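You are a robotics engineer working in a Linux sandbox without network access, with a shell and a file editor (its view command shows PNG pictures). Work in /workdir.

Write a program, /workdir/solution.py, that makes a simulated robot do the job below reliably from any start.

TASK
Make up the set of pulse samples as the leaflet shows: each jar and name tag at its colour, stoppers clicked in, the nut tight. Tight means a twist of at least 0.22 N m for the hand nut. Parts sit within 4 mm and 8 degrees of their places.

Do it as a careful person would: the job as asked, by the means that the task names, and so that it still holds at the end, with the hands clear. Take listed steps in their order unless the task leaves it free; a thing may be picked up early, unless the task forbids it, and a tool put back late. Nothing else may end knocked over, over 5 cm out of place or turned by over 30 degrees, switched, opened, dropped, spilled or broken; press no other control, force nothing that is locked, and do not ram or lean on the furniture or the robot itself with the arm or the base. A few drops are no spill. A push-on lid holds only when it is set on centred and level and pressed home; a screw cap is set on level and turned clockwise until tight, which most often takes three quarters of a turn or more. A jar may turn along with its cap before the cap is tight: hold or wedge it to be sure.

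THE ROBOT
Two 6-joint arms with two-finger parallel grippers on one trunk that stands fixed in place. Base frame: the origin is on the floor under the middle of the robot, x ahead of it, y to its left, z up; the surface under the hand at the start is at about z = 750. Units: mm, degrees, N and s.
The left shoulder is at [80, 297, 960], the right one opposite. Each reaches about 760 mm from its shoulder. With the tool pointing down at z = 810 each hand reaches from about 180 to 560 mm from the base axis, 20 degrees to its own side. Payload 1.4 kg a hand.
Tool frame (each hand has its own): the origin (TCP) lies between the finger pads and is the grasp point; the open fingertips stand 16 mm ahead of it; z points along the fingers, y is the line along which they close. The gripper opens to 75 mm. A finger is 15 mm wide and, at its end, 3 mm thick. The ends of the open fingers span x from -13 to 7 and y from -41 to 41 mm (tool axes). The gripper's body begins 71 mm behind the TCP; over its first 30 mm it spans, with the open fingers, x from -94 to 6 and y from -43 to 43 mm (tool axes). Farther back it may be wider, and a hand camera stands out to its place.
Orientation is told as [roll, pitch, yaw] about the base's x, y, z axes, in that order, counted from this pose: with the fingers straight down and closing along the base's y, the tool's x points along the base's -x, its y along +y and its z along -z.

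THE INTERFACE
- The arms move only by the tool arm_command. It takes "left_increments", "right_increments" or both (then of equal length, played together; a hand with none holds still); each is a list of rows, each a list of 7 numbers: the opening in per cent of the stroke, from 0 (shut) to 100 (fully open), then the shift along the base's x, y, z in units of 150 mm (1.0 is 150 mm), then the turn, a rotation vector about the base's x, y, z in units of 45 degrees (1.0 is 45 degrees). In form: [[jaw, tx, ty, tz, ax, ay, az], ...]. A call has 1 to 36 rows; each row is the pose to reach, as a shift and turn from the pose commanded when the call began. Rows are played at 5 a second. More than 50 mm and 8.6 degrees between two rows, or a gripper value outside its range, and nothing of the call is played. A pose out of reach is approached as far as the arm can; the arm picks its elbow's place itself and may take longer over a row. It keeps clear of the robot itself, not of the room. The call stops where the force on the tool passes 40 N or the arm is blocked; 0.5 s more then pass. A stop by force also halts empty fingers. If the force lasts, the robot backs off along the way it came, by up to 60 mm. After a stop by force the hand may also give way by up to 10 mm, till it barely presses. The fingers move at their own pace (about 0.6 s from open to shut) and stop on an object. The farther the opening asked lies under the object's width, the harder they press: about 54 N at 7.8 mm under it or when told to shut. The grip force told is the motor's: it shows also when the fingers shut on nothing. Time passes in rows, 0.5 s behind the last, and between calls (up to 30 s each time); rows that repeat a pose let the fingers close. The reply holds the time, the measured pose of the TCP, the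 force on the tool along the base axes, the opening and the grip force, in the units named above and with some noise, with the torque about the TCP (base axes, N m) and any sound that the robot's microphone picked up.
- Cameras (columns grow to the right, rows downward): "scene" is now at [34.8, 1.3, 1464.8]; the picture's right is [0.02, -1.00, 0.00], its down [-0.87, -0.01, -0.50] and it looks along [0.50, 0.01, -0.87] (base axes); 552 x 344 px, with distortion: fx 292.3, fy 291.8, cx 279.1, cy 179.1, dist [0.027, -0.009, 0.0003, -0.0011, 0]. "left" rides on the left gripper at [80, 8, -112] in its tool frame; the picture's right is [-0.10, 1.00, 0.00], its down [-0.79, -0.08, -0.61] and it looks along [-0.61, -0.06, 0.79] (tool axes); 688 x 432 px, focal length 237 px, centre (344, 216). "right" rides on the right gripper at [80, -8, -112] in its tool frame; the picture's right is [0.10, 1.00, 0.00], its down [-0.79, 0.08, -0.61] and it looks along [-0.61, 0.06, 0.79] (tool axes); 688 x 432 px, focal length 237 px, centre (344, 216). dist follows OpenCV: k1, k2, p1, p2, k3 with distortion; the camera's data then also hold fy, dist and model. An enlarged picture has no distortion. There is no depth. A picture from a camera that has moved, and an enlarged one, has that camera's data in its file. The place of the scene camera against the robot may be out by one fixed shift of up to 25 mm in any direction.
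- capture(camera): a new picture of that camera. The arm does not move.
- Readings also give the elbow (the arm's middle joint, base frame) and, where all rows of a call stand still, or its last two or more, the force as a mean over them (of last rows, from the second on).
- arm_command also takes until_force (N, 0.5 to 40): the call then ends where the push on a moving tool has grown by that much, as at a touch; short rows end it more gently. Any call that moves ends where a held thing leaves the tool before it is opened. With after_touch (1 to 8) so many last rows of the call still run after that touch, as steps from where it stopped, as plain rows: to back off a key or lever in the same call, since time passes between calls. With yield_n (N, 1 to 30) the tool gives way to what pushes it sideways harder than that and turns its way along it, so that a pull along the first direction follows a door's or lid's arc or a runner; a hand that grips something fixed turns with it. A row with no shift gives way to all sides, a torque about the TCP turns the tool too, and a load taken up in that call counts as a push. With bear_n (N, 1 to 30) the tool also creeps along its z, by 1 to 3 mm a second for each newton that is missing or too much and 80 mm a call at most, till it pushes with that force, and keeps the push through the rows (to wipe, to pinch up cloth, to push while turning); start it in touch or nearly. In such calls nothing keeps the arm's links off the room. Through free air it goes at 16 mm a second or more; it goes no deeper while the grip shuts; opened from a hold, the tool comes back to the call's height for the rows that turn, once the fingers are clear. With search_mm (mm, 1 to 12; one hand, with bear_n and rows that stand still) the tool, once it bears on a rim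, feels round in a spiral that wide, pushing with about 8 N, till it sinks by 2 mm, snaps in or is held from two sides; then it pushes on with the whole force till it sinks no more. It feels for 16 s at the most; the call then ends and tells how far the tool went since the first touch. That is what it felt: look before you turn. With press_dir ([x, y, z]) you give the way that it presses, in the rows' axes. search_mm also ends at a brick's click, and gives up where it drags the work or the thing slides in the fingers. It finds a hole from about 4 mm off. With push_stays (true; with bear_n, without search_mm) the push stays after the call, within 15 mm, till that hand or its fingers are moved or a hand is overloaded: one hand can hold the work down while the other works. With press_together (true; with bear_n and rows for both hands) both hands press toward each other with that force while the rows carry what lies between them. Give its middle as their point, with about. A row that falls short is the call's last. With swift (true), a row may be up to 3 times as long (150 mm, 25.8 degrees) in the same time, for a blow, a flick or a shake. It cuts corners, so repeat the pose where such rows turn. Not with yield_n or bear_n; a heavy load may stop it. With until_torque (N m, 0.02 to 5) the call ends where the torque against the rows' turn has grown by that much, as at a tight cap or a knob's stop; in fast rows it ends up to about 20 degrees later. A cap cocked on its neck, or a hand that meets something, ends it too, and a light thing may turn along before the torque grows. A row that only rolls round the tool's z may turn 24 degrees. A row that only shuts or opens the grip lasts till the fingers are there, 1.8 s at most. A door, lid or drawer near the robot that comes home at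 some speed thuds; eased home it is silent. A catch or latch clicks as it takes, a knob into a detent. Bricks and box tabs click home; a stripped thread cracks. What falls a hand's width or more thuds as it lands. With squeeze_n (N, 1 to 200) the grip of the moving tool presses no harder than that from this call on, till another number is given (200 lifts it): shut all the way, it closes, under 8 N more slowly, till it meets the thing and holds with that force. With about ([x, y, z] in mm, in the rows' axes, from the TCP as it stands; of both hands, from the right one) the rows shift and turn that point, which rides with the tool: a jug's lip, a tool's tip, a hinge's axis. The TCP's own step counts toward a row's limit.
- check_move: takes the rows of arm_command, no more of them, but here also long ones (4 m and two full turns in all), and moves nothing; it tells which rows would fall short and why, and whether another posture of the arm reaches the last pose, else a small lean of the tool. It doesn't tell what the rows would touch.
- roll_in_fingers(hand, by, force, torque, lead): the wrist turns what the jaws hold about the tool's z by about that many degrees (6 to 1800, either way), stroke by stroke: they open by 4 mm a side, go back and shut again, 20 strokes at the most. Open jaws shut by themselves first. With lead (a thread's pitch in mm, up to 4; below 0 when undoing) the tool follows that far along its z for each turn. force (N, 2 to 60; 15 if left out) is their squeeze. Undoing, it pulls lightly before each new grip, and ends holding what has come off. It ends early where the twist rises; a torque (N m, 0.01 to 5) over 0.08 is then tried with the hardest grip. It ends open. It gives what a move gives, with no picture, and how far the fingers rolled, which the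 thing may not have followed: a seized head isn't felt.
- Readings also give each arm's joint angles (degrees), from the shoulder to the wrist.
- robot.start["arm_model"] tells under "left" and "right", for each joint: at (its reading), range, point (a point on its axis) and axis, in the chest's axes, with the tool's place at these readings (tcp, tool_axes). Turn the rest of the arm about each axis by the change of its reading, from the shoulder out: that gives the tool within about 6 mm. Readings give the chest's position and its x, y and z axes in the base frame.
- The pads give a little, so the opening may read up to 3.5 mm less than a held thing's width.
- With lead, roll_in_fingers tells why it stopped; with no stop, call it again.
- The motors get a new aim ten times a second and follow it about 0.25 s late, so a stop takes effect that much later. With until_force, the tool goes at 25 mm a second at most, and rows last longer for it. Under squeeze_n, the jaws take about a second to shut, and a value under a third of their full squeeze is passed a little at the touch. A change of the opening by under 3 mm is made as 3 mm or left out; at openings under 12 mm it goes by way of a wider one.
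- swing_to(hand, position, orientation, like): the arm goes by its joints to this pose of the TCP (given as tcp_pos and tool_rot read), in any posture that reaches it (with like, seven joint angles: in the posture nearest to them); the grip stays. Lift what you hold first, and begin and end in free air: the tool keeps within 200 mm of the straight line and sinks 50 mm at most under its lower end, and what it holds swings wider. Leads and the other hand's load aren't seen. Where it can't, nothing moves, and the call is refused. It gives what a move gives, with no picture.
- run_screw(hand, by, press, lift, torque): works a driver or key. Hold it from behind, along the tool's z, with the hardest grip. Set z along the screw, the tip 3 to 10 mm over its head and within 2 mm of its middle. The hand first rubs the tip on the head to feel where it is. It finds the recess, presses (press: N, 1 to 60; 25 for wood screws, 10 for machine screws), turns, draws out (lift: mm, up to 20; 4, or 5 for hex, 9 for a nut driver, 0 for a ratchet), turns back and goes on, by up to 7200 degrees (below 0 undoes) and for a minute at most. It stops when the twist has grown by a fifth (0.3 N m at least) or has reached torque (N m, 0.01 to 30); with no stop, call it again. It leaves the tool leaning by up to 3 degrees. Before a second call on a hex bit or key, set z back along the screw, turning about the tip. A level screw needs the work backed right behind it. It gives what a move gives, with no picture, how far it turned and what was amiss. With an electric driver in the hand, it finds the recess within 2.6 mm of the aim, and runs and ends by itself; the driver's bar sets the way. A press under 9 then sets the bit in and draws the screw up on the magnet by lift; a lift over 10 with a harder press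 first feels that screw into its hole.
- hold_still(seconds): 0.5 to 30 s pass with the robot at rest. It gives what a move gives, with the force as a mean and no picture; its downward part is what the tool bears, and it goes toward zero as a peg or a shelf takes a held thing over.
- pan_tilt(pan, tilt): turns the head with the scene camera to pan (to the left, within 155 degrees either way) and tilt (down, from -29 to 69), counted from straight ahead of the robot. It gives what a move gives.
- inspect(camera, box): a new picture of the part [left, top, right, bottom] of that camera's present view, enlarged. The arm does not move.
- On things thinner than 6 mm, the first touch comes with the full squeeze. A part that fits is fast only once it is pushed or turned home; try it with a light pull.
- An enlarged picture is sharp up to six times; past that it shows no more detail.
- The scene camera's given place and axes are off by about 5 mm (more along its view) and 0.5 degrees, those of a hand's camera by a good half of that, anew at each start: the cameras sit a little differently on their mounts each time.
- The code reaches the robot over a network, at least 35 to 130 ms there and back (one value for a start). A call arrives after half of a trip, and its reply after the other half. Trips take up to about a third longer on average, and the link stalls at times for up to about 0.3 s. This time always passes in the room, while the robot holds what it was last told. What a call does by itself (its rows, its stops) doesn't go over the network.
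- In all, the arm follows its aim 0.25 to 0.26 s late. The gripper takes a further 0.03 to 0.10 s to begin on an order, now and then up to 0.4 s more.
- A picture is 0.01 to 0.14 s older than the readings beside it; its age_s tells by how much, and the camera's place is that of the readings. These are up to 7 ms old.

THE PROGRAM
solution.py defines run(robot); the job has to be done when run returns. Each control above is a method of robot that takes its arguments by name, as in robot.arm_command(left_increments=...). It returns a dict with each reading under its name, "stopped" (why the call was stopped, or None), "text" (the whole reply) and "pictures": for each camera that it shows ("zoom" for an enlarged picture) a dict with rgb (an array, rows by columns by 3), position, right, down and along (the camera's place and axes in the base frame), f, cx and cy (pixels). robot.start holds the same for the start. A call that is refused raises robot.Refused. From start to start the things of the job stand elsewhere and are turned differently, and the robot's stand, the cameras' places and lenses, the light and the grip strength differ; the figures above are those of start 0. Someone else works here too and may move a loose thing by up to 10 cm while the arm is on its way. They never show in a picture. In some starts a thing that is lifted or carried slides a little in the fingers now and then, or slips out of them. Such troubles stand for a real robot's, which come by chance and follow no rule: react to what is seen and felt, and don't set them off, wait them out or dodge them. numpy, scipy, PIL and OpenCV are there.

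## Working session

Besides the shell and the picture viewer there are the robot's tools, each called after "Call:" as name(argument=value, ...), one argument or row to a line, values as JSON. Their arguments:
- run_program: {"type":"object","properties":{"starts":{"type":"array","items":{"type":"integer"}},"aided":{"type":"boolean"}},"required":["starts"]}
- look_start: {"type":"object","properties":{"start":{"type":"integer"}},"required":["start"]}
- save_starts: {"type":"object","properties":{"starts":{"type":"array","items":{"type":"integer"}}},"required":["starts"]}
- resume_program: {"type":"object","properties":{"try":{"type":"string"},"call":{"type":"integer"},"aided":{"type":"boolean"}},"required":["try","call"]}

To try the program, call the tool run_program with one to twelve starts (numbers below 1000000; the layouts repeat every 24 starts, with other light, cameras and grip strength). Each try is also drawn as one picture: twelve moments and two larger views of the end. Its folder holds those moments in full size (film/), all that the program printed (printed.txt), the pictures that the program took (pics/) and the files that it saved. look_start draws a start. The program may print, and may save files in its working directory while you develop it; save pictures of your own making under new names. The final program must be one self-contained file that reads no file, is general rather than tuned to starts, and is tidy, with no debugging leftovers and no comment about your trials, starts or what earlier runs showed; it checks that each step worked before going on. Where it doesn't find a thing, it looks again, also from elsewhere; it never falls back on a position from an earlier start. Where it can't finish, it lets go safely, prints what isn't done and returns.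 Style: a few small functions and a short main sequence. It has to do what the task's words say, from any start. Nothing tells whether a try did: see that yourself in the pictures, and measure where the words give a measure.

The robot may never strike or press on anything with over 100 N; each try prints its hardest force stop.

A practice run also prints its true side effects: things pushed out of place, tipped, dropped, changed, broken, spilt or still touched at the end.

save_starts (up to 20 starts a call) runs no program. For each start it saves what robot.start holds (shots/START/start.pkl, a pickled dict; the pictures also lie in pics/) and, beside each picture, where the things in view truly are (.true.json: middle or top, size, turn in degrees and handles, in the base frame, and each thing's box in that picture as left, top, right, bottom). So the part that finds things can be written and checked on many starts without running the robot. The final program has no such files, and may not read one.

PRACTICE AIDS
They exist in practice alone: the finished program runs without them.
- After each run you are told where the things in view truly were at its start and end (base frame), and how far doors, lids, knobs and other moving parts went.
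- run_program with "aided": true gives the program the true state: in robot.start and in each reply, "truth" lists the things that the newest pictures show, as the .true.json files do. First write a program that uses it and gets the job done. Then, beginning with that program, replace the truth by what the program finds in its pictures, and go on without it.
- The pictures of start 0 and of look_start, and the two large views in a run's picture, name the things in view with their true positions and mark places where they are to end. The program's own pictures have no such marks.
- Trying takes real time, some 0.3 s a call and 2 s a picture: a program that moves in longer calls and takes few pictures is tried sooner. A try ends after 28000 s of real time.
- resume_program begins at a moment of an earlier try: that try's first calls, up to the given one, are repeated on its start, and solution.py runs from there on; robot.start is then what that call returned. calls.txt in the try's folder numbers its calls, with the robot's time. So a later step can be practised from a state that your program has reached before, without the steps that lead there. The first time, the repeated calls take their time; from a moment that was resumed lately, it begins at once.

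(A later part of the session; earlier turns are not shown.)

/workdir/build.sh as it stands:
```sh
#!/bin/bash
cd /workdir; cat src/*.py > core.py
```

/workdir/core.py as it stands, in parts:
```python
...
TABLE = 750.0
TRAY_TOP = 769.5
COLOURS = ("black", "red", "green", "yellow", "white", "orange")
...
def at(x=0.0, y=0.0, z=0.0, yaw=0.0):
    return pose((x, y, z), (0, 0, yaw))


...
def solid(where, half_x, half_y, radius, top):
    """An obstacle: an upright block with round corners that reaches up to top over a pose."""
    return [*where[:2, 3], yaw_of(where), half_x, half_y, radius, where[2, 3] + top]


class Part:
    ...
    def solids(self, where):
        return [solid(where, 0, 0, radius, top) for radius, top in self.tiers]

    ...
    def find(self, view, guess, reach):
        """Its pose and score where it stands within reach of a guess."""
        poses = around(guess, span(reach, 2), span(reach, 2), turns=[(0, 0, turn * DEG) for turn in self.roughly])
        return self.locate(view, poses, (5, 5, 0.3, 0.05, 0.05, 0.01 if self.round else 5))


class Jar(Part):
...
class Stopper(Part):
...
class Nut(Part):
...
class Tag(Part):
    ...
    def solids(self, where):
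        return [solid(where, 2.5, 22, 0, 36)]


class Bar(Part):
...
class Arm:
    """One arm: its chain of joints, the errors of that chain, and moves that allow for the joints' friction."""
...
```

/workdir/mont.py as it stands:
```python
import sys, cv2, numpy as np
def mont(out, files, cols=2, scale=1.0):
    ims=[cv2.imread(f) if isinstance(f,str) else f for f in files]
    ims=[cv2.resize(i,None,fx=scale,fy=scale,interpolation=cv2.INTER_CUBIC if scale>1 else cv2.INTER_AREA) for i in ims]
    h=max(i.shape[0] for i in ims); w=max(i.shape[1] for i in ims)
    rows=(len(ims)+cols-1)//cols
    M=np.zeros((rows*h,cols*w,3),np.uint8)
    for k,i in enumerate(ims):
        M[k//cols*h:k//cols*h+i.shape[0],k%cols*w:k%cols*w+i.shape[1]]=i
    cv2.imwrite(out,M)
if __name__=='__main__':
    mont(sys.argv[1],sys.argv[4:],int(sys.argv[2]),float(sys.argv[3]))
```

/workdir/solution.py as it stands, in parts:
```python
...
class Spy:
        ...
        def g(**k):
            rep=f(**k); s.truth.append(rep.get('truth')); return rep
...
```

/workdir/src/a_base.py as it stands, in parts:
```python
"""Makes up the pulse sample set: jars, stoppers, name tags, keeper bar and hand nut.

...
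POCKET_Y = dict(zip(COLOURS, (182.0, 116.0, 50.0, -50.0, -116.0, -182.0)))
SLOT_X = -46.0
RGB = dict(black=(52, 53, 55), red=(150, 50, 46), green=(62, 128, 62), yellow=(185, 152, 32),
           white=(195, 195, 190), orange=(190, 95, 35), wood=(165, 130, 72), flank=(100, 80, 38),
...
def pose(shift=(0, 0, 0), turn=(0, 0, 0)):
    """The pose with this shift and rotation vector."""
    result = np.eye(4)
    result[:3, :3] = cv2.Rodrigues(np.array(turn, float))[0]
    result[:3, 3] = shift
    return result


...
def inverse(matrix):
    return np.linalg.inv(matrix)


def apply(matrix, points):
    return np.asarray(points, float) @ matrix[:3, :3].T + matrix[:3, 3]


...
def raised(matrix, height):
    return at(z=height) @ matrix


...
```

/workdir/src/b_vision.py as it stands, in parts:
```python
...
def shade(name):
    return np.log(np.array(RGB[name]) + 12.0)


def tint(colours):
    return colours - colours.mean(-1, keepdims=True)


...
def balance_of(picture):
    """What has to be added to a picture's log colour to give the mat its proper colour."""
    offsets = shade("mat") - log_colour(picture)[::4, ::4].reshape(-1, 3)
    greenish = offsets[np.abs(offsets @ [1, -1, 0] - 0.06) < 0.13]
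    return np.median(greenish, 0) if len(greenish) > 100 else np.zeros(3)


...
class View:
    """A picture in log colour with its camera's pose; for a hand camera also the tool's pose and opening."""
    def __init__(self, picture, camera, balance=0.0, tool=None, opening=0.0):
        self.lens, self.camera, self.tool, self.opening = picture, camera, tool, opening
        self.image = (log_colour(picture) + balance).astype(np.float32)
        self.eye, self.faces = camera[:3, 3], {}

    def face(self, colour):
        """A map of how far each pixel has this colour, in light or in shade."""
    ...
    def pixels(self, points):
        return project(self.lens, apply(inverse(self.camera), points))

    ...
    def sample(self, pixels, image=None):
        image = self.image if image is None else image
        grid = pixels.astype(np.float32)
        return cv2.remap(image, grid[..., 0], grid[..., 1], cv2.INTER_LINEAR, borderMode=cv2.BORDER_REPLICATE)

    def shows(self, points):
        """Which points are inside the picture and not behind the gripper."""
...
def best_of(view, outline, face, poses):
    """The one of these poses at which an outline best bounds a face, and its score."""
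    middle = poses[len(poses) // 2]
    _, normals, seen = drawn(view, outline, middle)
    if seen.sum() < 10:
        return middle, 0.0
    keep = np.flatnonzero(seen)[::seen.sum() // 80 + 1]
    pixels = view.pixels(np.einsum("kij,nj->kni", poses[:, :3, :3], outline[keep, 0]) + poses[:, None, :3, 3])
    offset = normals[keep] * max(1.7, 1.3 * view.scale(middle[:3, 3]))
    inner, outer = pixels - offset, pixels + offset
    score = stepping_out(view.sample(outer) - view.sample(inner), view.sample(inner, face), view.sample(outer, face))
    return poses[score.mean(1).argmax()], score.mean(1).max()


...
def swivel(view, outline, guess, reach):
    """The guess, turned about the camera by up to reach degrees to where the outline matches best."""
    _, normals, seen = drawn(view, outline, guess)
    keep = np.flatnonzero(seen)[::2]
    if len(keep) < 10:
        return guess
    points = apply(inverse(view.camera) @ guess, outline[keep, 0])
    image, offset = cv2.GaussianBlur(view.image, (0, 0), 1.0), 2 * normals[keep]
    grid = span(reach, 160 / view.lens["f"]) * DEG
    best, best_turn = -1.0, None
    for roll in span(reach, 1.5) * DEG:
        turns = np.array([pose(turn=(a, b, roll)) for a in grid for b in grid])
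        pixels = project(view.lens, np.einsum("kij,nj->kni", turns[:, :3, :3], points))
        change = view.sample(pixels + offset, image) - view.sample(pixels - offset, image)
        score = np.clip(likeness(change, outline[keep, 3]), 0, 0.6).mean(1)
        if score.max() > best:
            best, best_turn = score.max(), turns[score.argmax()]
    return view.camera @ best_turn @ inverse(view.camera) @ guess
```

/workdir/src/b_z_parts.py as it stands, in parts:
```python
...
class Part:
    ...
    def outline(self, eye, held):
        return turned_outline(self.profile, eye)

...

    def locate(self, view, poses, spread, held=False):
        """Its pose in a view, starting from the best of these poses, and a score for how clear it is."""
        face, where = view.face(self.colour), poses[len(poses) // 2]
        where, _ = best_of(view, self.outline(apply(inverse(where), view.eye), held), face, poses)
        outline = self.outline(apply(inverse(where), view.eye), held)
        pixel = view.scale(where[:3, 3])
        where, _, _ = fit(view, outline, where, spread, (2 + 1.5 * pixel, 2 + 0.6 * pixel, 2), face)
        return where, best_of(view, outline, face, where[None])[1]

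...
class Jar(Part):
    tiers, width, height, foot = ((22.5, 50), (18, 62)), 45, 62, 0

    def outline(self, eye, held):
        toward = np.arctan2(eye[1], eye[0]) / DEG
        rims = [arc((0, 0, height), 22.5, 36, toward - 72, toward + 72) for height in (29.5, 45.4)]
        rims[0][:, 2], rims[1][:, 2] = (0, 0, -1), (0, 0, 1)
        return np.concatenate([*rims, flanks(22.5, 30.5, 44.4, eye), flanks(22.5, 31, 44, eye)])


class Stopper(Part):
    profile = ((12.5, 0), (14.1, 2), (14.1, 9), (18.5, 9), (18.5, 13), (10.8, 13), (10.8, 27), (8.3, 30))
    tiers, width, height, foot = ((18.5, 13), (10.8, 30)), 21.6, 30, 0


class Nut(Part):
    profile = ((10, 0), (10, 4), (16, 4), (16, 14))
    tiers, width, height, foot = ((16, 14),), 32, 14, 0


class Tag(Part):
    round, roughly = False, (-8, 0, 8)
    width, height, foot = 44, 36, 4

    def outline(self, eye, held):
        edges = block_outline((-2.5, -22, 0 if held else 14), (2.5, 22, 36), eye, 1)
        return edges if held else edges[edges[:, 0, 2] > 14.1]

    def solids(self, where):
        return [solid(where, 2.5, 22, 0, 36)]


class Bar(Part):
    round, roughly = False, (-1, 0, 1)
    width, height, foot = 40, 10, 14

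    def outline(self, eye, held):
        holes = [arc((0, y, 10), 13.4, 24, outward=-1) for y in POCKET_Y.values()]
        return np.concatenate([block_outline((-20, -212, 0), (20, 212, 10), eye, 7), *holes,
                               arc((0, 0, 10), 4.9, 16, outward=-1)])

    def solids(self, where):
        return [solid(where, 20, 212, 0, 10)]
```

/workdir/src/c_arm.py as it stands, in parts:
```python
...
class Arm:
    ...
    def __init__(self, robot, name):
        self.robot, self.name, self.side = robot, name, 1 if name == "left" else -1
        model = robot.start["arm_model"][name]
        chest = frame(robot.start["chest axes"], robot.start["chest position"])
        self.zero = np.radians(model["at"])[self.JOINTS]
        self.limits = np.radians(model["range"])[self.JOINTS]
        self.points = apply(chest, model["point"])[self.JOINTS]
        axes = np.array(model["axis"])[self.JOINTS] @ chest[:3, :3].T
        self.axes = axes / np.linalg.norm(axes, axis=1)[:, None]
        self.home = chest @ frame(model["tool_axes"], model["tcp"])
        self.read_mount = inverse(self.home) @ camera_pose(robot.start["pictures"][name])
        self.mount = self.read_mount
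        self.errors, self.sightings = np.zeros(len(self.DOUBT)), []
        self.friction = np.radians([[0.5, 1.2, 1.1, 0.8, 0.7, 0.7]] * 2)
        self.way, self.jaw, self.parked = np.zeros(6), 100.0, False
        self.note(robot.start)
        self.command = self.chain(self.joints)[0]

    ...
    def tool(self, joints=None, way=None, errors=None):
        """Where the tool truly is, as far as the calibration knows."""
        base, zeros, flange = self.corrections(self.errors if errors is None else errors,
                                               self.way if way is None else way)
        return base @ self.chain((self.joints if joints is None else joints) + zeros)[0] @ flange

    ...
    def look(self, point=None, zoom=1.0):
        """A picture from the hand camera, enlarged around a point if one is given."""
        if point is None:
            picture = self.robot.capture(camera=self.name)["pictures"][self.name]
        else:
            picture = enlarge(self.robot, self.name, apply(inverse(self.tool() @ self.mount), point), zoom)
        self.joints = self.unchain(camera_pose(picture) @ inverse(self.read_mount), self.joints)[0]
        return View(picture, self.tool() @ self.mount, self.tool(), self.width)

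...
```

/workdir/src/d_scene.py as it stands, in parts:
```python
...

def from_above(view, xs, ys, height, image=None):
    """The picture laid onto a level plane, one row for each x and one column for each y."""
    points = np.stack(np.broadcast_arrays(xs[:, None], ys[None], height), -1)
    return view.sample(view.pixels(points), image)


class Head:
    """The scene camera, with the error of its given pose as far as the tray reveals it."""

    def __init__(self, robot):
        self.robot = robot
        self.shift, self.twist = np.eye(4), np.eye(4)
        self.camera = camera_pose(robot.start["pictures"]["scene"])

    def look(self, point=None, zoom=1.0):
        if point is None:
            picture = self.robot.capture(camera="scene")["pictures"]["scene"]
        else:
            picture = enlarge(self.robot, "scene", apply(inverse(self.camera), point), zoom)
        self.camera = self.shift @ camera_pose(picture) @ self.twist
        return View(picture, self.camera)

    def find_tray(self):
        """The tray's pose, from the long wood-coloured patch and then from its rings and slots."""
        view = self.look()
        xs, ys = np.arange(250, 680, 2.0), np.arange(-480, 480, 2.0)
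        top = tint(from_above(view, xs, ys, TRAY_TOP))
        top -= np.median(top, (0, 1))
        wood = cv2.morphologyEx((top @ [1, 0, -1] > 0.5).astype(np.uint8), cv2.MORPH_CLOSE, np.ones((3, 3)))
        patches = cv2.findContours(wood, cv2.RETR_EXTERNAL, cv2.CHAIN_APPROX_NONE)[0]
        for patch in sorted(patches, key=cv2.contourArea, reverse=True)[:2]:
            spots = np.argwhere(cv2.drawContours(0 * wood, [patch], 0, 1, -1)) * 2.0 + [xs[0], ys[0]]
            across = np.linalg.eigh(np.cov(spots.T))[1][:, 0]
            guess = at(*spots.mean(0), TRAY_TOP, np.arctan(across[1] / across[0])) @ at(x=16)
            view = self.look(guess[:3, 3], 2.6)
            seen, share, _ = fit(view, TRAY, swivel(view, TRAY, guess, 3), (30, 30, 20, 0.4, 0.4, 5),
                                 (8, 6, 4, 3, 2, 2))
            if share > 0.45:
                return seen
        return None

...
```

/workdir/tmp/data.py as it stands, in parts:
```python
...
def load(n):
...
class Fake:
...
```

View /workdir/tmp/m.png

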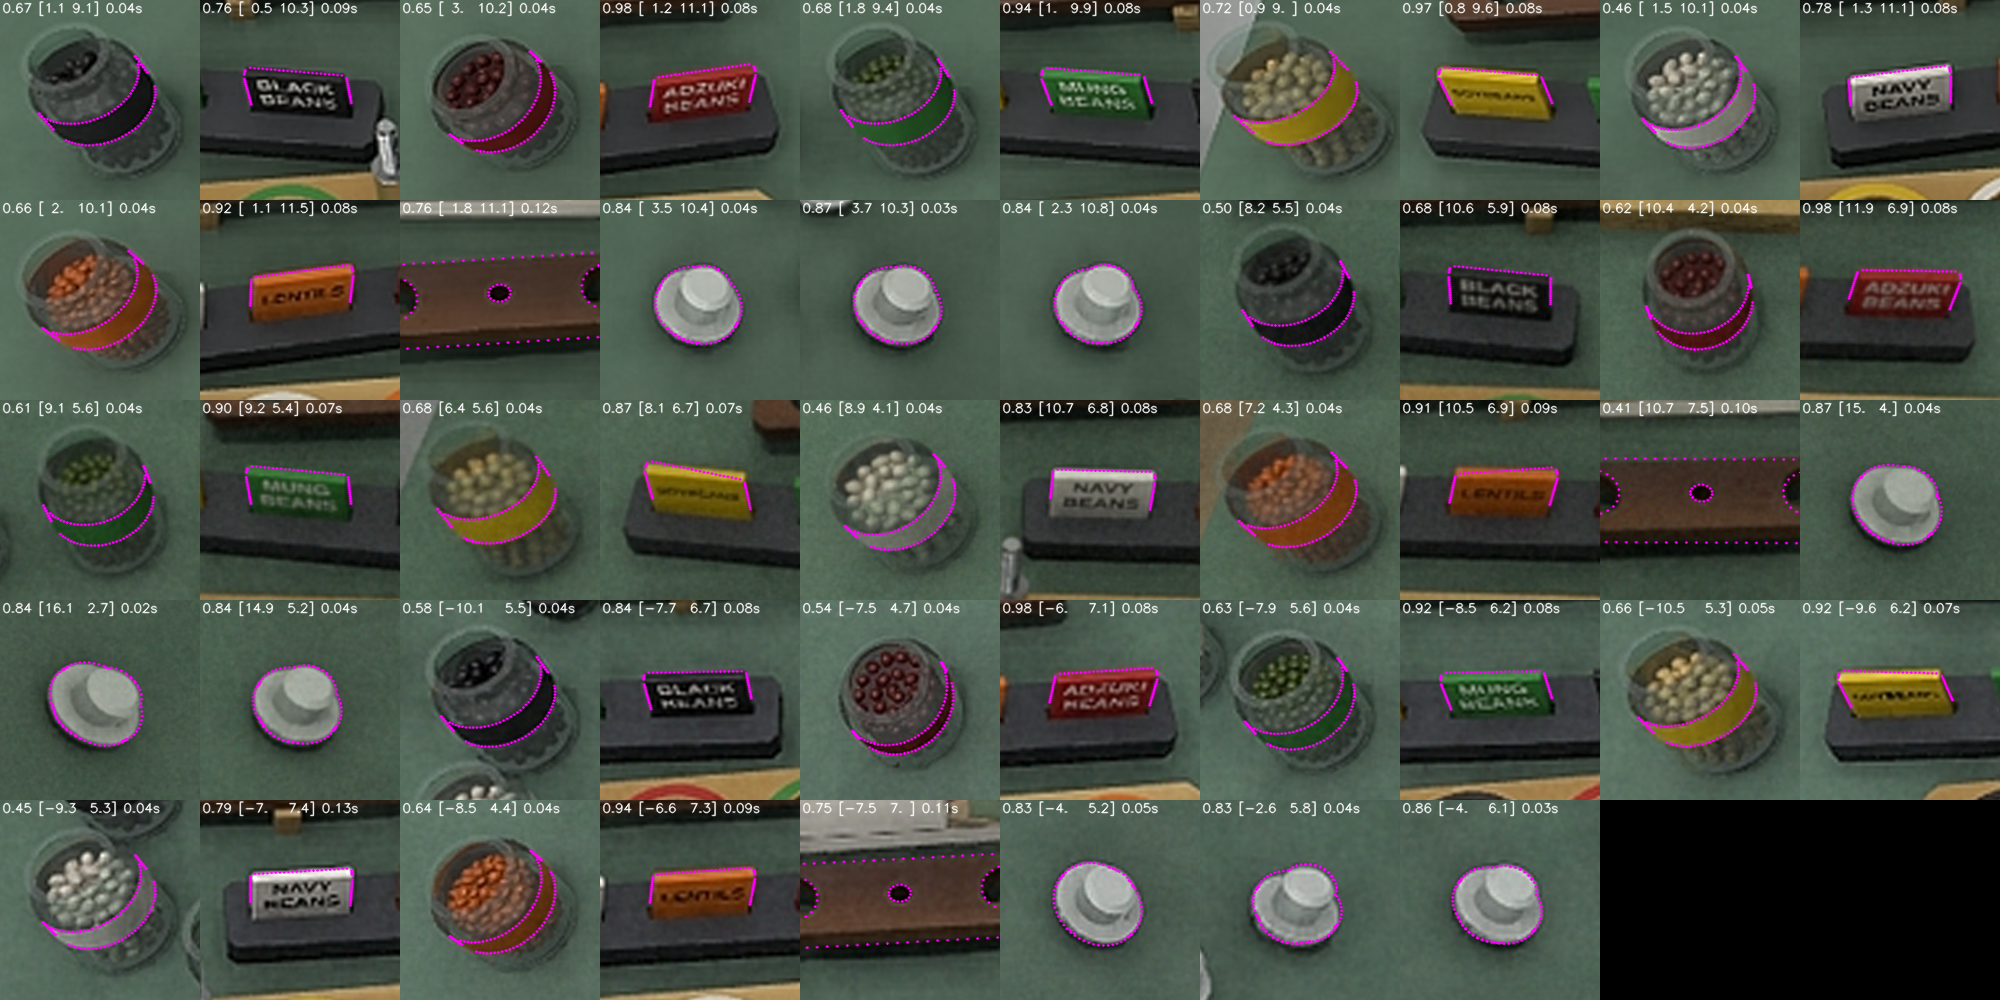

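```bash
cd /workdir && python3 - <<'EOF'
s=open('src/c_arm.py').read()
s=s.replace("self.way, self.jaw, self.parked = np.zeros(6), 100.0, False","self.way, self.jaw, self.parked, self.balance = np.zeros(6), 100.0, False, 0.0")
s=s.replace('''            picture = self.robot.capture(camera=self.name)["pictures"][self.name]
''','''            picture = self.robot.capture(camera=self.name)["pictures"][self.name]
            self.balance = balance_of(picture)
''')
s=s.replace("View(picture, self.tool() @ self.mount, self.tool(), self.width)","View(picture, self.tool() @ self.mount, self.balance, self.tool(), self.width)")
open('src/c_arm.py','w').write(s)
s=open('src/d_scene.py').read()
s=s.replace("self.shift, self.twist = np.eye(4), np.eye(4)","self.shift, self.twist, self.balance = np.eye(4), np.eye(4), 0.0")
s=s.replace('''            picture = self.robot.capture(camera="scene")["pictures"]["scene"]
''','''            picture = self.robot.capture(camera="scene")["pictures"]["scene"]
            self.balance = balance_of(picture)
''')
s=s.replace("return View(picture, self.camera)","return View(picture, self.camera, self.balance)")
a=s.index('        xs, ys = np.arange(250, 680'); b=s.index('            view = self.look(guess[:3, 3], 2.6)')
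s=s[:a]+'''        for patch in patches(view, tint(view.image) @ np.float32([1, 0, -1]) > 0.45, TRAY_TOP)[:2]:
            guess = lengthwise(patch, TRAY_TOP) @ at(x=16)
'''+s[b:]
a=s.index('def from_above'); b=s.index('class Head')
s=s[:a]+'''def table_grid(height, step):
    """Points of a level grid over the whole work area."""
    xs, ys = np.arange(190, 830, step), np.arange(-720, 760, step)
    return np.stack(np.broadcast_arrays(xs[:, None], ys[None], float(height)), -1)


def patches(view, mask, height):
    """The patches of a mask, laid onto a level plane; each is a list of points, the largest comes first."""
    grid = table_grid(height, 2.0)
    laid = (view.sample(view.pixels(grid), mask.astype(np.float32)) > 0.5) & view.shows(grid)
    laid = cv2.morphologyEx(laid.astype(np.uint8), cv2.MORPH_CLOSE, np.ones((3, 3)))
    rims = sorted(cv2.findContours(laid, cv2.RETR_EXTERNAL, cv2.CHAIN_APPROX_NONE)[0], key=cv2.contourArea)
    return [grid[cv2.drawContours(0 * laid, [rim], 0, 1, -1) > 0][:, :2] for rim in rims[:-4:-1] if len(rim) > 60]


def lengthwise(patch, height):
    """The pose in the middle of a long patch, with y along it."""
    across = np.linalg.eigh(np.cov(patch.T))[1][:, 0]
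    return at(*patch.mean(0), height, np.arctan2(across[1] * np.sign(across[0]), abs(across[0])))


def distances(solids, points):
    """The distance of each point (rows) from each obstacle (columns); below zero inside it."""
    x, y, yaw, half_x, half_y, radius, top = np.transpose(solids)
    dx, dy = points[:, :1] - x, points[:, 1:2] - y
    beside = np.hypot(np.maximum(np.abs(dx * np.cos(yaw) + dy * np.sin(yaw)) - half_x, 0),
                      np.maximum(np.abs(dy * np.cos(yaw) - dx * np.sin(yaw)) - half_y, 0)) - radius
    return np.maximum(beside, points[:, 2:] - top)


def clearest(views, point):
    """The view that has this point nearest to its middle."""
    return min(views, key=lambda view: np.abs(2 * view.pixels(point) / view.image.shape[1::-1] - 1).max())


def sightings(views, part, taken):
    """All places, off the obstacles taken, where a part may stand in these views, each after its score."""
    grid = table_grid(TABLE + part.foot + 0.7 * part.height, 4.0)
    free = distances(taken, grid.reshape(-1, 3) * [1, 1, 0]).min(1).reshape(grid.shape[:2]) > 4
    share = np.max([view.sample(view.pixels(grid), view.face(part.colour)) * view.shows(grid) for view in views], 0)
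    share = cv2.GaussianBlur(share * free, (0, 0), 2.0)
    found = []
    for point in grid[(share > 0.15) & (share == cv2.dilate(share, np.ones((9, 9))))]:
        where, score = part.find(clearest(views, point), at(*point[:2], TABLE + part.foot), 30)
        found.append((score, where))
    return sorted(found, key=lambda entry: -entry[0])


'''+s[b:]
open('src/d_scene.py','w').write(s)
EOF
./build.sh; cd tmp; cat > a.py <<'EOF'
from data import *
import time
R={}
for n in range(24,48):
    tray,views,th=load(n); t0=time.time()
    wide=views[0]
    p=patches(wide, tint(wide.image) @ np.float32([1, 0, -1]) > 0.45, TRAY_TOP)[0]; g=lengthwise(p,TRAY_TOP)@at(x=16)
    bar=Bar('','brown',0); c=[bar.find(clearest(views[1:],np.r_[p.mean(0),770]),lengthwise(p,764),14) for p in patches(wide,wide.face('brown')>0.4,772)]
    bp,bs=max(c,key=lambda e:e[1]); tb=[t for t in th if 'bar' in t['name']][0]; off=bp[:2,3]-tb['centre'][:2]
    leaf=patches(wide,wide.face('white')>0.5,TABLE)
    taken=[solid(tray@at(x=-13),48,222,0,0),*bar.solids(bp)]
    line_=f'{n} tray {(g[:2,3]-tray[:2,3]).round()} bar {[round(float(e[1]),2) for e in c]} off {off.round()} leaf {[(len(l),l.mean(0).round().tolist()) for l in leaf]}'
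    for P in [Jar('sample jar',c,0) for c in COLOURS]+[Tag('name tag',c,0) for c in COLOURS]+[Stopper('stopper','white',0),Nut('nut','black',0)]:
        f=sightings(views[1:],P,taken)
        u=[]
        for s,w in f:
            if all(np.linalg.norm(w[:2,3]-x[:2,3])>20 for _,x in u): u.append((s,w))
        k=6 if P.name=='stopper' else 1
        tr=[t for t in th if t['name']==P.colour+' '+P.name]
        err=np.linalg.norm(u[0][1][:2,3]-off-tr[0]['centre'][:2]) if tr and u else 0
        R.setdefault(P.colour+' '+P.name,[]).append((u[k-1][0] if len(u)>=k else 0,u[k][0] if len(u)>k else 0,err,len(f)))
        if err>8: print('BAD',n,P.colour,P.name,[(round(float(s),2),w[:2,3].round()) for s,w in u[:3]],tr[0]['centre'])
    print(line_,f'{time.time()-t0:.1f}s')
for k,a in R.items():
    a=np.array(a); print(k,'true min/med %.2f %.2f false max %.2f margin min %.2f err max %.1f seeds %.0f'%(a[:,0].min(),np.median(a[:,0]),a[:,1].max(),(a[:,0]-a[:,1]).min(),a[:,2].max(),a[:,3].mean()))
EOF
python3 a.py
```

```text
Still running in the background as job /tmp/bash_jobs.1000/d6c95df34403 (pid 2613).
```

```bash
cat /tmp/bash_jobs.1000/d6c95df34403/stdout /tmp/bash_jobs.1000/d6c95df34403/stderr; top -bn1 | head -12
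```

```text
top - 17:06:02 up  1:25,  0 users,  load average: 1.00, 0.92, 0.57
Tasks: 82 total, 2 running, 80 sleep, 0 d-sleep, 0 stopped, 0 zombie
%Cpu(s): 50.0 us,  0.0 sy,  0.0 ni, 45.0 id,  0.0 wa,  0.0 hi,  0.0 si,  5.0 st 
MiB Mem :   3984.7 total,   3600.1 free,    435.1 used,    146.9 buff/cache     
MiB Swap:      0.0 total,      0.0 free,      0.0 used.   3549.6 avail Mem 

  PID USER      PR  NI    VIRT    RES    SHR S  %CPU  %MEM     TIME+ COMMAND
 2619 agent     20   0  656764 188196  55204 R  94.0   4.6   9:41.68 python3.13
    1 root      10 -10   65368  13236   9988 S   0.0   0.3   0:17.57 process_a+
    2 root      20   0       0      0      0 S   0.0   0.0   0:00.00 kthreadd
    3 root      20   0       0      0      0 S   0.0   0.0   0:00.00 pool_work+
    4 root       0 -20       0      0      0 I   0.0   0.0   0:00.00 kworker/R+
```

```bash
kill -- -$(cat /tmp/bash_jobs.1000/d6c95df34403/pid); cd /workdir/tmp; sed -i 's/range(24,48)/map(int,sys.argv[1:])/' a.py; timeout 200 python3 -m cProfile -s tottime a.py 24 | head -40 | cut -c1-200
```

```text
24 tray [-4.  8.] bar [0.76, 0.11, 0.05] off [ 2. 11.] leaf [(17450, [754.0, -92.0]), (12364, [640.0, 691.0]), (3547, [260.0, 685.0])] 23.8s
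black sample jar true min/med 0.67 0.67 false max 0.45 margin min 0.22 err max 2.0 seeds 30
red sample jar true min/med 0.65 0.65 false max 0.48 margin min 0.18 err max 1.4 seeds 3
green sample jar true min/med 0.68 0.68 false max 0.45 margin min 0.24 err max 1.7 seeds 2
yellow sample jar true min/med 0.72 0.72 false max 0.49 margin min 0.23 err max 2.3 seeds 4
white sample jar true min/med 0.46 0.46 false max 0.44 margin min 0.02 err max 1.0 seeds 185
orange sample jar true min/med 0.66 0.66 false max 0.47 margin min 0.19 err max 1.0 seeds 3
black name tag true min/med 0.78 0.78 false max 0.64 margin min 0.14 err max 1.8 seeds 29
red name tag true min/med 0.98 0.98 false max 0.30 margin min 0.68 err max 0.6 seeds 3
green name tag true min/med 0.94 0.94 false max 0.35 margin min 0.59 err max 1.4 seeds 2
yellow name tag true min/med 0.98 0.98 false max 0.40 margin min 0.57 err max 1.4 seeds 4
white name tag true min/med 0.78 0.78 false max 0.55 margin min 0.23 err max 0.5 seeds 184
orange name tag true min/med 0.92 0.92 false max 0.33 margin min 0.59 err max 0.8 seeds 3
white stopper true min/med 0.82 0.82 false max 0.44 margin min 0.37 err max 0.0 seeds 189
black nut true min/med 0.50 0.50 false max 0.40 margin min 0.10 err max 0.0 seeds 26
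         7779889 function calls (7763647 primitive calls) in 24.830 seconds

   Ordered by: internal time

   ncalls  tottime  percall  cumtime  percall filename:lineno(function)
     1340    7.935    0.006    7.935    0.006 {built-in method numpy._core._multiarray_umath.c_einsum}
    78203    3.730    0.000    3.730    0.000 {method 'reduce' of 'numpy.ufunc' objects}
     9467    1.532    0.000    1.532    0.000 {remap}
    51094    1.453    0.000    2.414    0.000 core.py:122(project)
    93391    1.112    0.000    1.133    0.000 core.py:55(apply)
     1340    0.538    0.000   15.430    0.012 core.py:367(best_of)
      670    0.479    0.001    4.800    0.007 core.py:338(fit)
    65921    0.409    0.000    0.905    0.000 _linalg.py:557(inv)
   175603    0.355    0.000    0.557    0.000 numeric.py:1420(normalize_axis_tuple)
    55975    0.322    0.000    0.363    0.000 shape_base.py:380(stack)
      430    0.311    0.001    0.880    0.002 core.py:233(turned_outline)
    23628    0.295    0.000    0.398    0.000 _index_tricks_impl.py:344(__getitem__)
     3350    0.276    0.000    3.491    0.001 core.py:311(stepping_out)
     7044    0.267    0.000    0.541    0.000 core.py:213(line)
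   120630    0.267    0.000    0.464    0.000 _linalg.py:2623(norm)
    87796    0.249    0.000    0.912    0.000 numeric.py:1482(moveaxis)
     2010    0.243    0.000    0.763    0.000 core.py:316(find_edges)
     3431    0.216    0.000    1.422    0.000 core.py:103(tint)
      970    0.206    0.000    0.206    0.000 {method 'read' of '_io.BufferedReader' objects}
   108071    0.192    0.000    0.192    0.000 {method 'astype' of 'numpy.ndarray' objects}bash: kill: (-2613) - No such process
```

```bash
cut -c1-170 /tmp/bash_jobs.1000/d6c95df34403/stdout | sed 's/leaf.*\]/ /'
```

```text
24 tray [-4.  8.] bar [0.76, 0.11, 0.05] off [ 2. 11.]   20.1s
BAD 25 black name tag [(0.93, array([193., 668.])), (0.69, array([547., 148.])), (0.56, array([ 190., -468.]))] [539.0, 151.0, 772.0]
25 tray [-4.  8.] bar [0.75, 0.17, 0.09] off [10. -2.]   22.5s
26 tray [-4.  8.] bar [0.75, 0.1, 0.05] off [-4. 10.]   22.2s
27 tray [-4.  8.] bar [0.74, 0.1, 0.06] off [ 5. -3.]   23.9s
28 tray [-4.  8.] bar [0.73, 0.03, 0.1] off [-3.  9.]   24.5s
29 tray [-4.  9.] bar [0.74, 0.06, 0.06] off [-1. 13.]   28.9s
30 tray [-4.  8.] bar [0.73, 0.09, 0.03] off [ -2. -15.]   24.4s
BAD 31 black name tag [(0.88, array([ 194., -666.])), (0.69, array([545., -24.])), (0.61, array([668., 708.]))] [531.0, -34.0, 772.0]
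31 tray [-3. 10.] bar [0.72, 0.04, 0.02] off [14. 10.]   26.1s
BAD 32 white sample jar [(0.43, array([544., -17.])), (0.42, array([258., 391.])), (0.36, array([183., 657.]))] [261.0, 397.0, 781.0]
BAD 32 white name tag [(0.85, array([210., 687.])), (0.79, array([543., -18.])), (0.54, array([786., 385.]))] [547.0, -12.0, 772.0]
32 tray [-4.  8.] bar [0.75, 0.09, 0.04] off [-4. -6.]   27.3s
33 tray [-4. 10.] bar [0.73, 0.07, 0.04] off [11.  7.]   24.3s
BAD 34 black name tag [(0.84, array([ 206., -718.])), (0.73, array([540., 109.])), (0.58, array([ 186., -454.]))] [535.0, 103.0, 772.0]
34 tray [-4.  9.] bar [0.76, 0.1, 0.06] off [6. 7.]   27.2s
35 tray [-4.  8.] bar [0.76, 0.05, 0.11] off [-1.  2.]   24.3s
BAD 36 black sample jar [(0.59, array([389., 785.])), (0.58, array([582., 226.])), (0.49, array([538., -25.]))] [575.0, 236.0, 781.0]
BAD 36 black name tag [(0.95, array([ 202., -732.])), (0.77, array([554., -25.])), (0.53, array([ 181., -337.]))] [550.0, -16.0, 772.0]
36 tray [-4.  8.] bar [0.76, 0.05, 0.06] off [  6. -10.]   25.9s
BAD 37 black name tag [(0.93, array([ 180., -724.])), (0.86, array([253., 746.])), (0.65, array([533.,  -7.]))] [538.0, 0.0, 772.0]
37 tray [-4.  8.] bar [0.73, 0.04, 0.07] off [-5. -8.]   25.4s
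BAD 38 white sample jar [(0.51, array([ 560., -102.])), (0.46, array([ 162., -631.])), (0.42, array([282., 307.]))] [281.0, 294.0, 781.0]
38 tray [-4.  9.] bar [0.75, 0.08, 0.04] off [ 3. 17.]   24.9s
39 tray [-4.  8.] bar [0.75, 0.11, 0.12] off [ 0. 13.]   23.9s
BAD 40 white sample jar [(0.46, array([550., -54.])), (0.36, array([740., 250.])), (0.36, array([262., 306.]))] [259.0, 317.0, 781.0]
BAD 40 black name tag [(0.92, array([247., 727.])), (0.72, array([548.,  73.])), (0.69, array([199., 688.]))] [547.0, 82.0, 772.0]
40 tray [-4.  9.] bar [0.76, 0.09, 0.06] off [  2. -10.]   26.2s
41 tray [-4.  9.] bar [0.75, 0.05, 0.05] off [8. 2.]   22.5s
42 tray [-4.  8.] bar [0.75, 0.07, 0.06] off [-8.  7.]   25.9s
BAD 43 white sample jar [(0.44, array([553., 438.])), (0.43, array([555., -53.])), (0.42, array([378., 306.]))] [367.0, 308.0, 781.0]
BAD 43 black name tag [(0.92, array([238., 754.])), (0.81, array([198., 698.])), (0.78, array([551.,  81.]))] [543.0, 84.0, 772.0]
BAD 43 white name tag [(0.73, array([ 190., -691.])), (0.73, array([549., -53.])), (0.54, array([289., 672.]))] [543.0, -50.0, 772.0]
43 tray [-4.  8.] bar [0.75, 0.1, 0.05] off [ 7. -4.]   26.3s
BAD 44 black name tag [(0.84, array([ 169., -658.])), (0.75, array([538.,  27.])), (0.54, array([485., 607.]))] [533.0, 20.0, 772.0]
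44 tray [-4.  8.] bar [0.71, 0.05, 0.04] off [6. 7.]   22.2s
45 tray [-3.  9.] bar [0.74, 0.05, 0.05] off [-17.   7.]   22.5s
46 tray [-4.  7.] bar [0.73, 0.09, 0.05] off [ -4. -12.]   25.3s
47 tray [-3.  7.] bar [0.76, 0.1, 0.07] off [-6. -7.]   23.3s
black sample jar true min/med 0.51 0.59 false max 0.58 margin min 0.01 err max 591.7 seeds 41
red sample jar true min/med 0.54 0.63 false max 0.53 margin min 0.08 err max 4.0 seeds 3
green sample jar true min/med 0.54 0.64 false max 0.50 margin min 0.11 err max 3.6 seeds 2
yellow sample jar true min/med 0.62 0.68 false max 0.52 margin min 0.13 err max 5.7 seeds 3
white sample jar true min/med 0.43 0.46 false max 0.48 margin min 0.00 err max 499.1 seeds 188
orange sample jar true min/med 0.62 0.66 false max 0.50 margin min 0.14 err max 5.2 seeds 3
black name tag true min/med 0.63 0.82 false max 0.86 margin min 0.01 err max 892.9 seeds 41
red name tag true min/med 0.97 0.98 false max 0.34 margin min 0.65 err max 2.4 seeds 3
green name tag true min/med 0.87 0.91 false max 0.40 margin min 0.50 err max 3.3 seeds 2
yellow name tag true min/med 0.84 0.92 false max 0.42 margin min 0.42 err max 4.0 seeds 3
white name tag true min/med 0.69 0.81 false max 0.79 margin min 0.00 err max 779.3 seeds 188
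orange name tag true min/med 0.92 0.94 false max 0.39 margin min 0.55 err max 2.2 seeds 3
white stopper true min/med 0.69 0.80 false max 0.49 margin min 0.25 err max 0.0 seeds 191
black nut true min/med 0.50 0.65 false max 0.73 margin min 0.04 err max 0.0 seeds 40
```

```bash
cd /workdir && python3 - <<'EOF'
s=open('src/b_vision.py').read()
s=s.replace('''view.pixels(np.einsum("kij,nj->kni", poses[:, :3, :3], outline[keep, 0]) + poses[:, None, :3, 3])''','''view.pixels(outline[keep, 0] @ poses[:, :3, :3].transpose(0, 2, 1) + poses[:, None, :3, 3])''')
s=s.replace('''np.einsum("kij,nj->kni", turns[:, :3, :3], points)''','''points @ turns[:, :3, :3].transpose(0, 2, 1)''')
s=s.replace("return colours - colours.mean(-1, keepdims=True)","return colours @ (np.eye(3) - 1 / 3).astype(colours.dtype)")
s=s.replace("self.eye, self.faces = camera[:3, 3], {}","self.eye, self.inward, self.faces = camera[:3, 3], inverse(camera), {}")
s=s.replace("apply(inverse(self.camera), point","apply(self.inward, point")
open('src/b_vision.py','w').write(s)
s=open('src/d_scene.py').read()
a=s.index('def sightings('); b=s.index('class Head')
s=s[:a]+'''def hunt(views, part, free):
    """The best place for a part on the free cells of the table's grid, and its score."""
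    grid = table_grid(TABLE + part.foot + 0.7 * part.height, 4.0)
    share = np.max([view.sample(view.pixels(grid), view.face(part.colour)) * view.shows(grid) for view in views], 0)
    share = cv2.GaussianBlur(share * free, (0, 0), 2.0)
    found = [(None, 0.0)]
    for point in grid[(share > 0.15) & (share == cv2.dilate(share, np.ones((9, 9))))]:
        where, score = part.find(clearest(views, point), at(*point[:2], TABLE + part.foot), 28)
        cell = np.clip(np.round((where[:2, 3] - grid[0, 0, :2]) / 4).astype(int), 0, np.array(free.shape) - 1)
        found.append((where, score * free[tuple(cell)]))
    return max(found, key=lambda entry: entry[1])


def table_top(view):
    """Which cells of the table's grid lie on the mat."""
    grid = table_grid(TABLE, 4.0)
    mat = np.linalg.norm(tint(view.image) - tint(shade("mat")), axis=-1) < 0.06
    hull = cv2.convexHull(((patches(view, mat, TABLE)[0] - grid[0, 0, :2])[:, ::-1] / 4).astype(np.int32))
    return cv2.erode(cv2.fillConvexPoly(np.zeros(grid.shape[:2], np.uint8), hull, 1), np.ones((5, 5))) > 0


def leaflet(view, tray):
    """The leaflet as an obstacle: a wall over the front edge of the white patch behind the tray."""
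    for patch in patches(view, view.face("white") > 0.5, TABLE):
        if len(patch) > 2000 and abs(patch[:, 1].mean() - tray[1, 3]) < 350 and patch[:, 0].mean() > tray[0, 3]:
            hull = cv2.convexHull(patch.astype(np.float32))[:, 0]
            edges = np.stack([hull, np.roll(hull, 1, 0)], 1)
            front = max(edges, key=lambda e: abs(e[0, 1] - e[1, 1]) * (e[:, 0].mean() < patch[:, 0].mean()))
            wall = lengthwise(np.linspace(*front, 3), TABLE)
            places = apply(inverse(wall), np.c_[patch, 0 * patch[:, 0]])
            sides = np.percentile(places[places[:, 0] < 25, 1], [0, 100])
            return [solid(wall @ at(100, sides.mean()), 100, np.ptp(sides) / 2, 0, 330)]
    return []


'''+s[b:]
open('src/d_scene.py','w').write(s)
EOF
cat > src/e_bench.py <<'EOF'
# ---------------------------------------------------------------- the bench

class Bench:
    """The robot and all that it knows about the things before it."""

    def __init__(self, robot):
        self.robot, self.head = robot, Head(robot)
        self.arms = [Arm(robot, "left"), Arm(robot, "right")]
        self.jars = [Jar(f"{c} jar", c, at(0, y, POCKET_FLOOR)) for c, y in POCKET_Y.items()]
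        self.stoppers = [Stopper(f"stopper of the {jar.name}", "white", raised(jar.home, 53)) for jar in self.jars]
        self.tags = [Tag(f"{c} name tag", c, at(SLOT_X, y, SLOT_FLOOR)) for c, y in POCKET_Y.items()]
        self.bar, self.nut = Bar("keeper bar", "brown", at(z=54)), Nut("hand nut", "black", at(z=64))
        self.parts = [*self.jars, *self.stoppers, *self.tags, self.bar, self.nut]
        self.tray, self.fixtures = None, []

    def solids(self, *without):
        """All obstacles but the table and these parts."""
        result = [solid(self.tray @ at(x=-13), 48, 222, 0, 0), solid(self.tray, 0, 0, 8, 54),
                  solid(self.tray, 0, 0, 4, 82), *self.fixtures]
        for part in self.parts:
            if part.pose is not None and part not in without:
                result += part.solids(part.pose)
        return np.array(result)

    def free(self, margin):
        """Which cells of the table's grid have this much room round them."""
        grid = table_grid(0, 4.0)
        return self.table & (distances(self.solids(), grid.reshape(-1, 3)).min(1).reshape(grid.shape[:2]) > margin)

    def read(self, wide, views):
        """Finds the parts that are not yet in place: where they were last seen, or else anywhere on the table."""
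        first = not self.fixtures
        if first:
            self.table, self.fixtures = table_top(wide), leaflet(wide, self.tray)
        lost = []
        for part in self.parts:
            if part.done:
                part.pose = self.tray @ part.home
            elif part.pose is not None:
                part.pose, score = part.find(clearest(views, part.pose[:3, 3]), part.pose, 6)
                if score < part.clear:
                    part.pose = None
            if part.pose is None:
                lost.append(part)
        for part in sorted(lost, key=lambda p: (p.rank, p.colour in ("black", "white"), p.colour)):
            if part is self.bar:
                guesses = [lengthwise(patch, TABLE + part.foot) for patch in patches(wide, wide.face("brown") > 0.4, 772)]
                found = [part.find(clearest(views, guess[:3, 3]), guess, 14) for guess in guesses]
                where, score = max([(None, 0.0), *found], key=lambda entry: entry[1])
            else:
                where, score = hunt(views, part, self.free(part.room))
            if score > part.clear:
                part.pose = where
                self.fixtures += part.stand(where)


EOF
python3 - <<'EOF'
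s=open('/workdir/src/a_base.py').read()
s=s.replace("SLOT_X = -46.0\n","SLOT_X, SLOT_FLOOR, POCKET_FLOOR = -46.0, -12.0, -12.0\n")
open('/workdir/src/a_base.py','w').write(s)
s=open('/workdir/src/b_z_parts.py').read()
s=s.replace('''    def locate(''','''    def stand(self, where):
        """What it is kept on, as obstacles."""
        return []

    def locate(''')
s=s.replace("    tiers, width, height, foot = ((22.5, 50), (18, 62)), 45, 62, 0\n","    tiers, width, height, foot = ((22.5, 50), (18, 62)), 45, 62, 0\n    rank, clear, room = 3, 0.28, 14\n")
s=s.replace("    tiers, width, height, foot = ((18.5, 13), (10.8, 30)), 21.6, 30, 0\n","    tiers, width, height, foot = ((18.5, 13), (10.8, 30)), 21.6, 30, 0\n    rank, clear, room = 2, 0.55, 10\n")
s=s.replace("    tiers, width, height, foot = ((16, 14),), 32, 14, 0\n","    tiers, width, height, foot = ((16, 14),), 32, 14, 0\n    rank, clear, room = 4, 0.35, 10\n")
s=s.replace("    width, height, foot = 44, 36, 4\n","    width, height, foot = 44, 36, 4\n    rank, clear, room = 1, 0.5, 1\n")
s=s.replace("    width, height, foot = 40, 10, 14\n","    width, height, foot = 40, 10, 14\n    rank, clear, room = 0, 0.4, 0\n")
s=s.replace('''        return [solid(where, 2.5, 22, 0, 36)]
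''','''        return [solid(where, 2.5, 22, 0, 36)]

    def stand(self, where):
        return [solid(where, 20, 33, 0, 13)]
''')
s=s.replace('''        return [solid(where, 20, 212, 0, 10)]
''','''        return [solid(where, 20, 212, 0, 10)]

    def stand(self, where):
        return [solid(where @ at(y=y), 30, 7, 0, 6) for y in (-82, 82)]
''')
open('/workdir/src/b_z_parts.py','w').write(s)
EOF
./build.sh; cd tmp; cat >> data.py <<'EOF'
def bench_of(n):
    tray,views,th=load(n); b=Bench(Fake(n%24)); b.tray=tray; b.read(views[0],views[1:]); return b,views,th
EOF
cat > a.py <<'EOF'
from data import *
import time
ims=[]; st={}
for n in map(int,sys.argv[2:]):
    t0=time.time(); b,views,th=bench_of(n)
    tb=[t for t in th if 'bar' in t['name']][0]; off=b.bar.pose[:2,3]-tb['centre'][:2]
    bad=[p.name for p in b.parts if p.pose is None]
    for t in th:
        c=[p for p in b.parts if p.pose is not None and (p.name==t['name'].replace('sample ','') or 'stopper' in p.name and 'stopper' in t['name'])]
        e=min([np.linalg.norm(p.pose[:2,3]-off-t['centre'][:2]) for p in c]+[999])
        if e>7: bad.append((t['name'],round(e)))
    print(n,bad,f'{time.time()-t0:.1f}s',flush=True)
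    st[n]=(b.tray,b.table,b.fixtures,[p.pose for p in b.parts])
    g=table_grid(765,4.0); im=views[0].sample(views[0].pixels(g),views[0].lens['rgb'])[...,::-1].copy()
    im[~b.table]//=2; im[(~b.free(0))&b.table&cv2.dilate(b.free(0).astype(np.uint8),np.ones((3,3))).astype(bool)]=(255,0,255)
    ims.append(im[::-1,::-1].copy())
pickle.dump((st,ims),open(f'state{sys.argv[1]}.pkl','wb'))
EOF
(OMP_NUM_THREADS=1 python3 a.py a $(seq 24 35) & OMP_NUM_THREADS=1 python3 a.py b $(seq 36 47); wait) | tr '\n' ';'; python3 -c "
from data import *
mont('m.png',sum([pickle.load(open(f'state{k}.pkl','rb'))[1] for k in 'ab'],[]),4,1.25)"
```

```text
36 [('black name tag', 790)] 20.3s;24 [] 24.0s;37 [('black name tag', 799)] 22.3s;25 [] 22.1s;38 [('white sample jar', 950), ('small stopper', 7)] 21.4s;26 [] 21.8s;39 [] 23.7s;27 [] 22.8s;40 [] 23.1s;28 [] 24.9s;41 [] 23.8s;29 [] 24.3s;42 [] 23.2s;30 [] 24.4s;43 [] 23.1s;31 [] 22.4s;44 [('black name tag', 779)] 19.2s;32 [] 25.8s;45 [] 21.6s;33 [] 23.3s;46 [] 26.7s;34 [] 26.3s;47 [] 22.4s;35 [] 24.9s;
```

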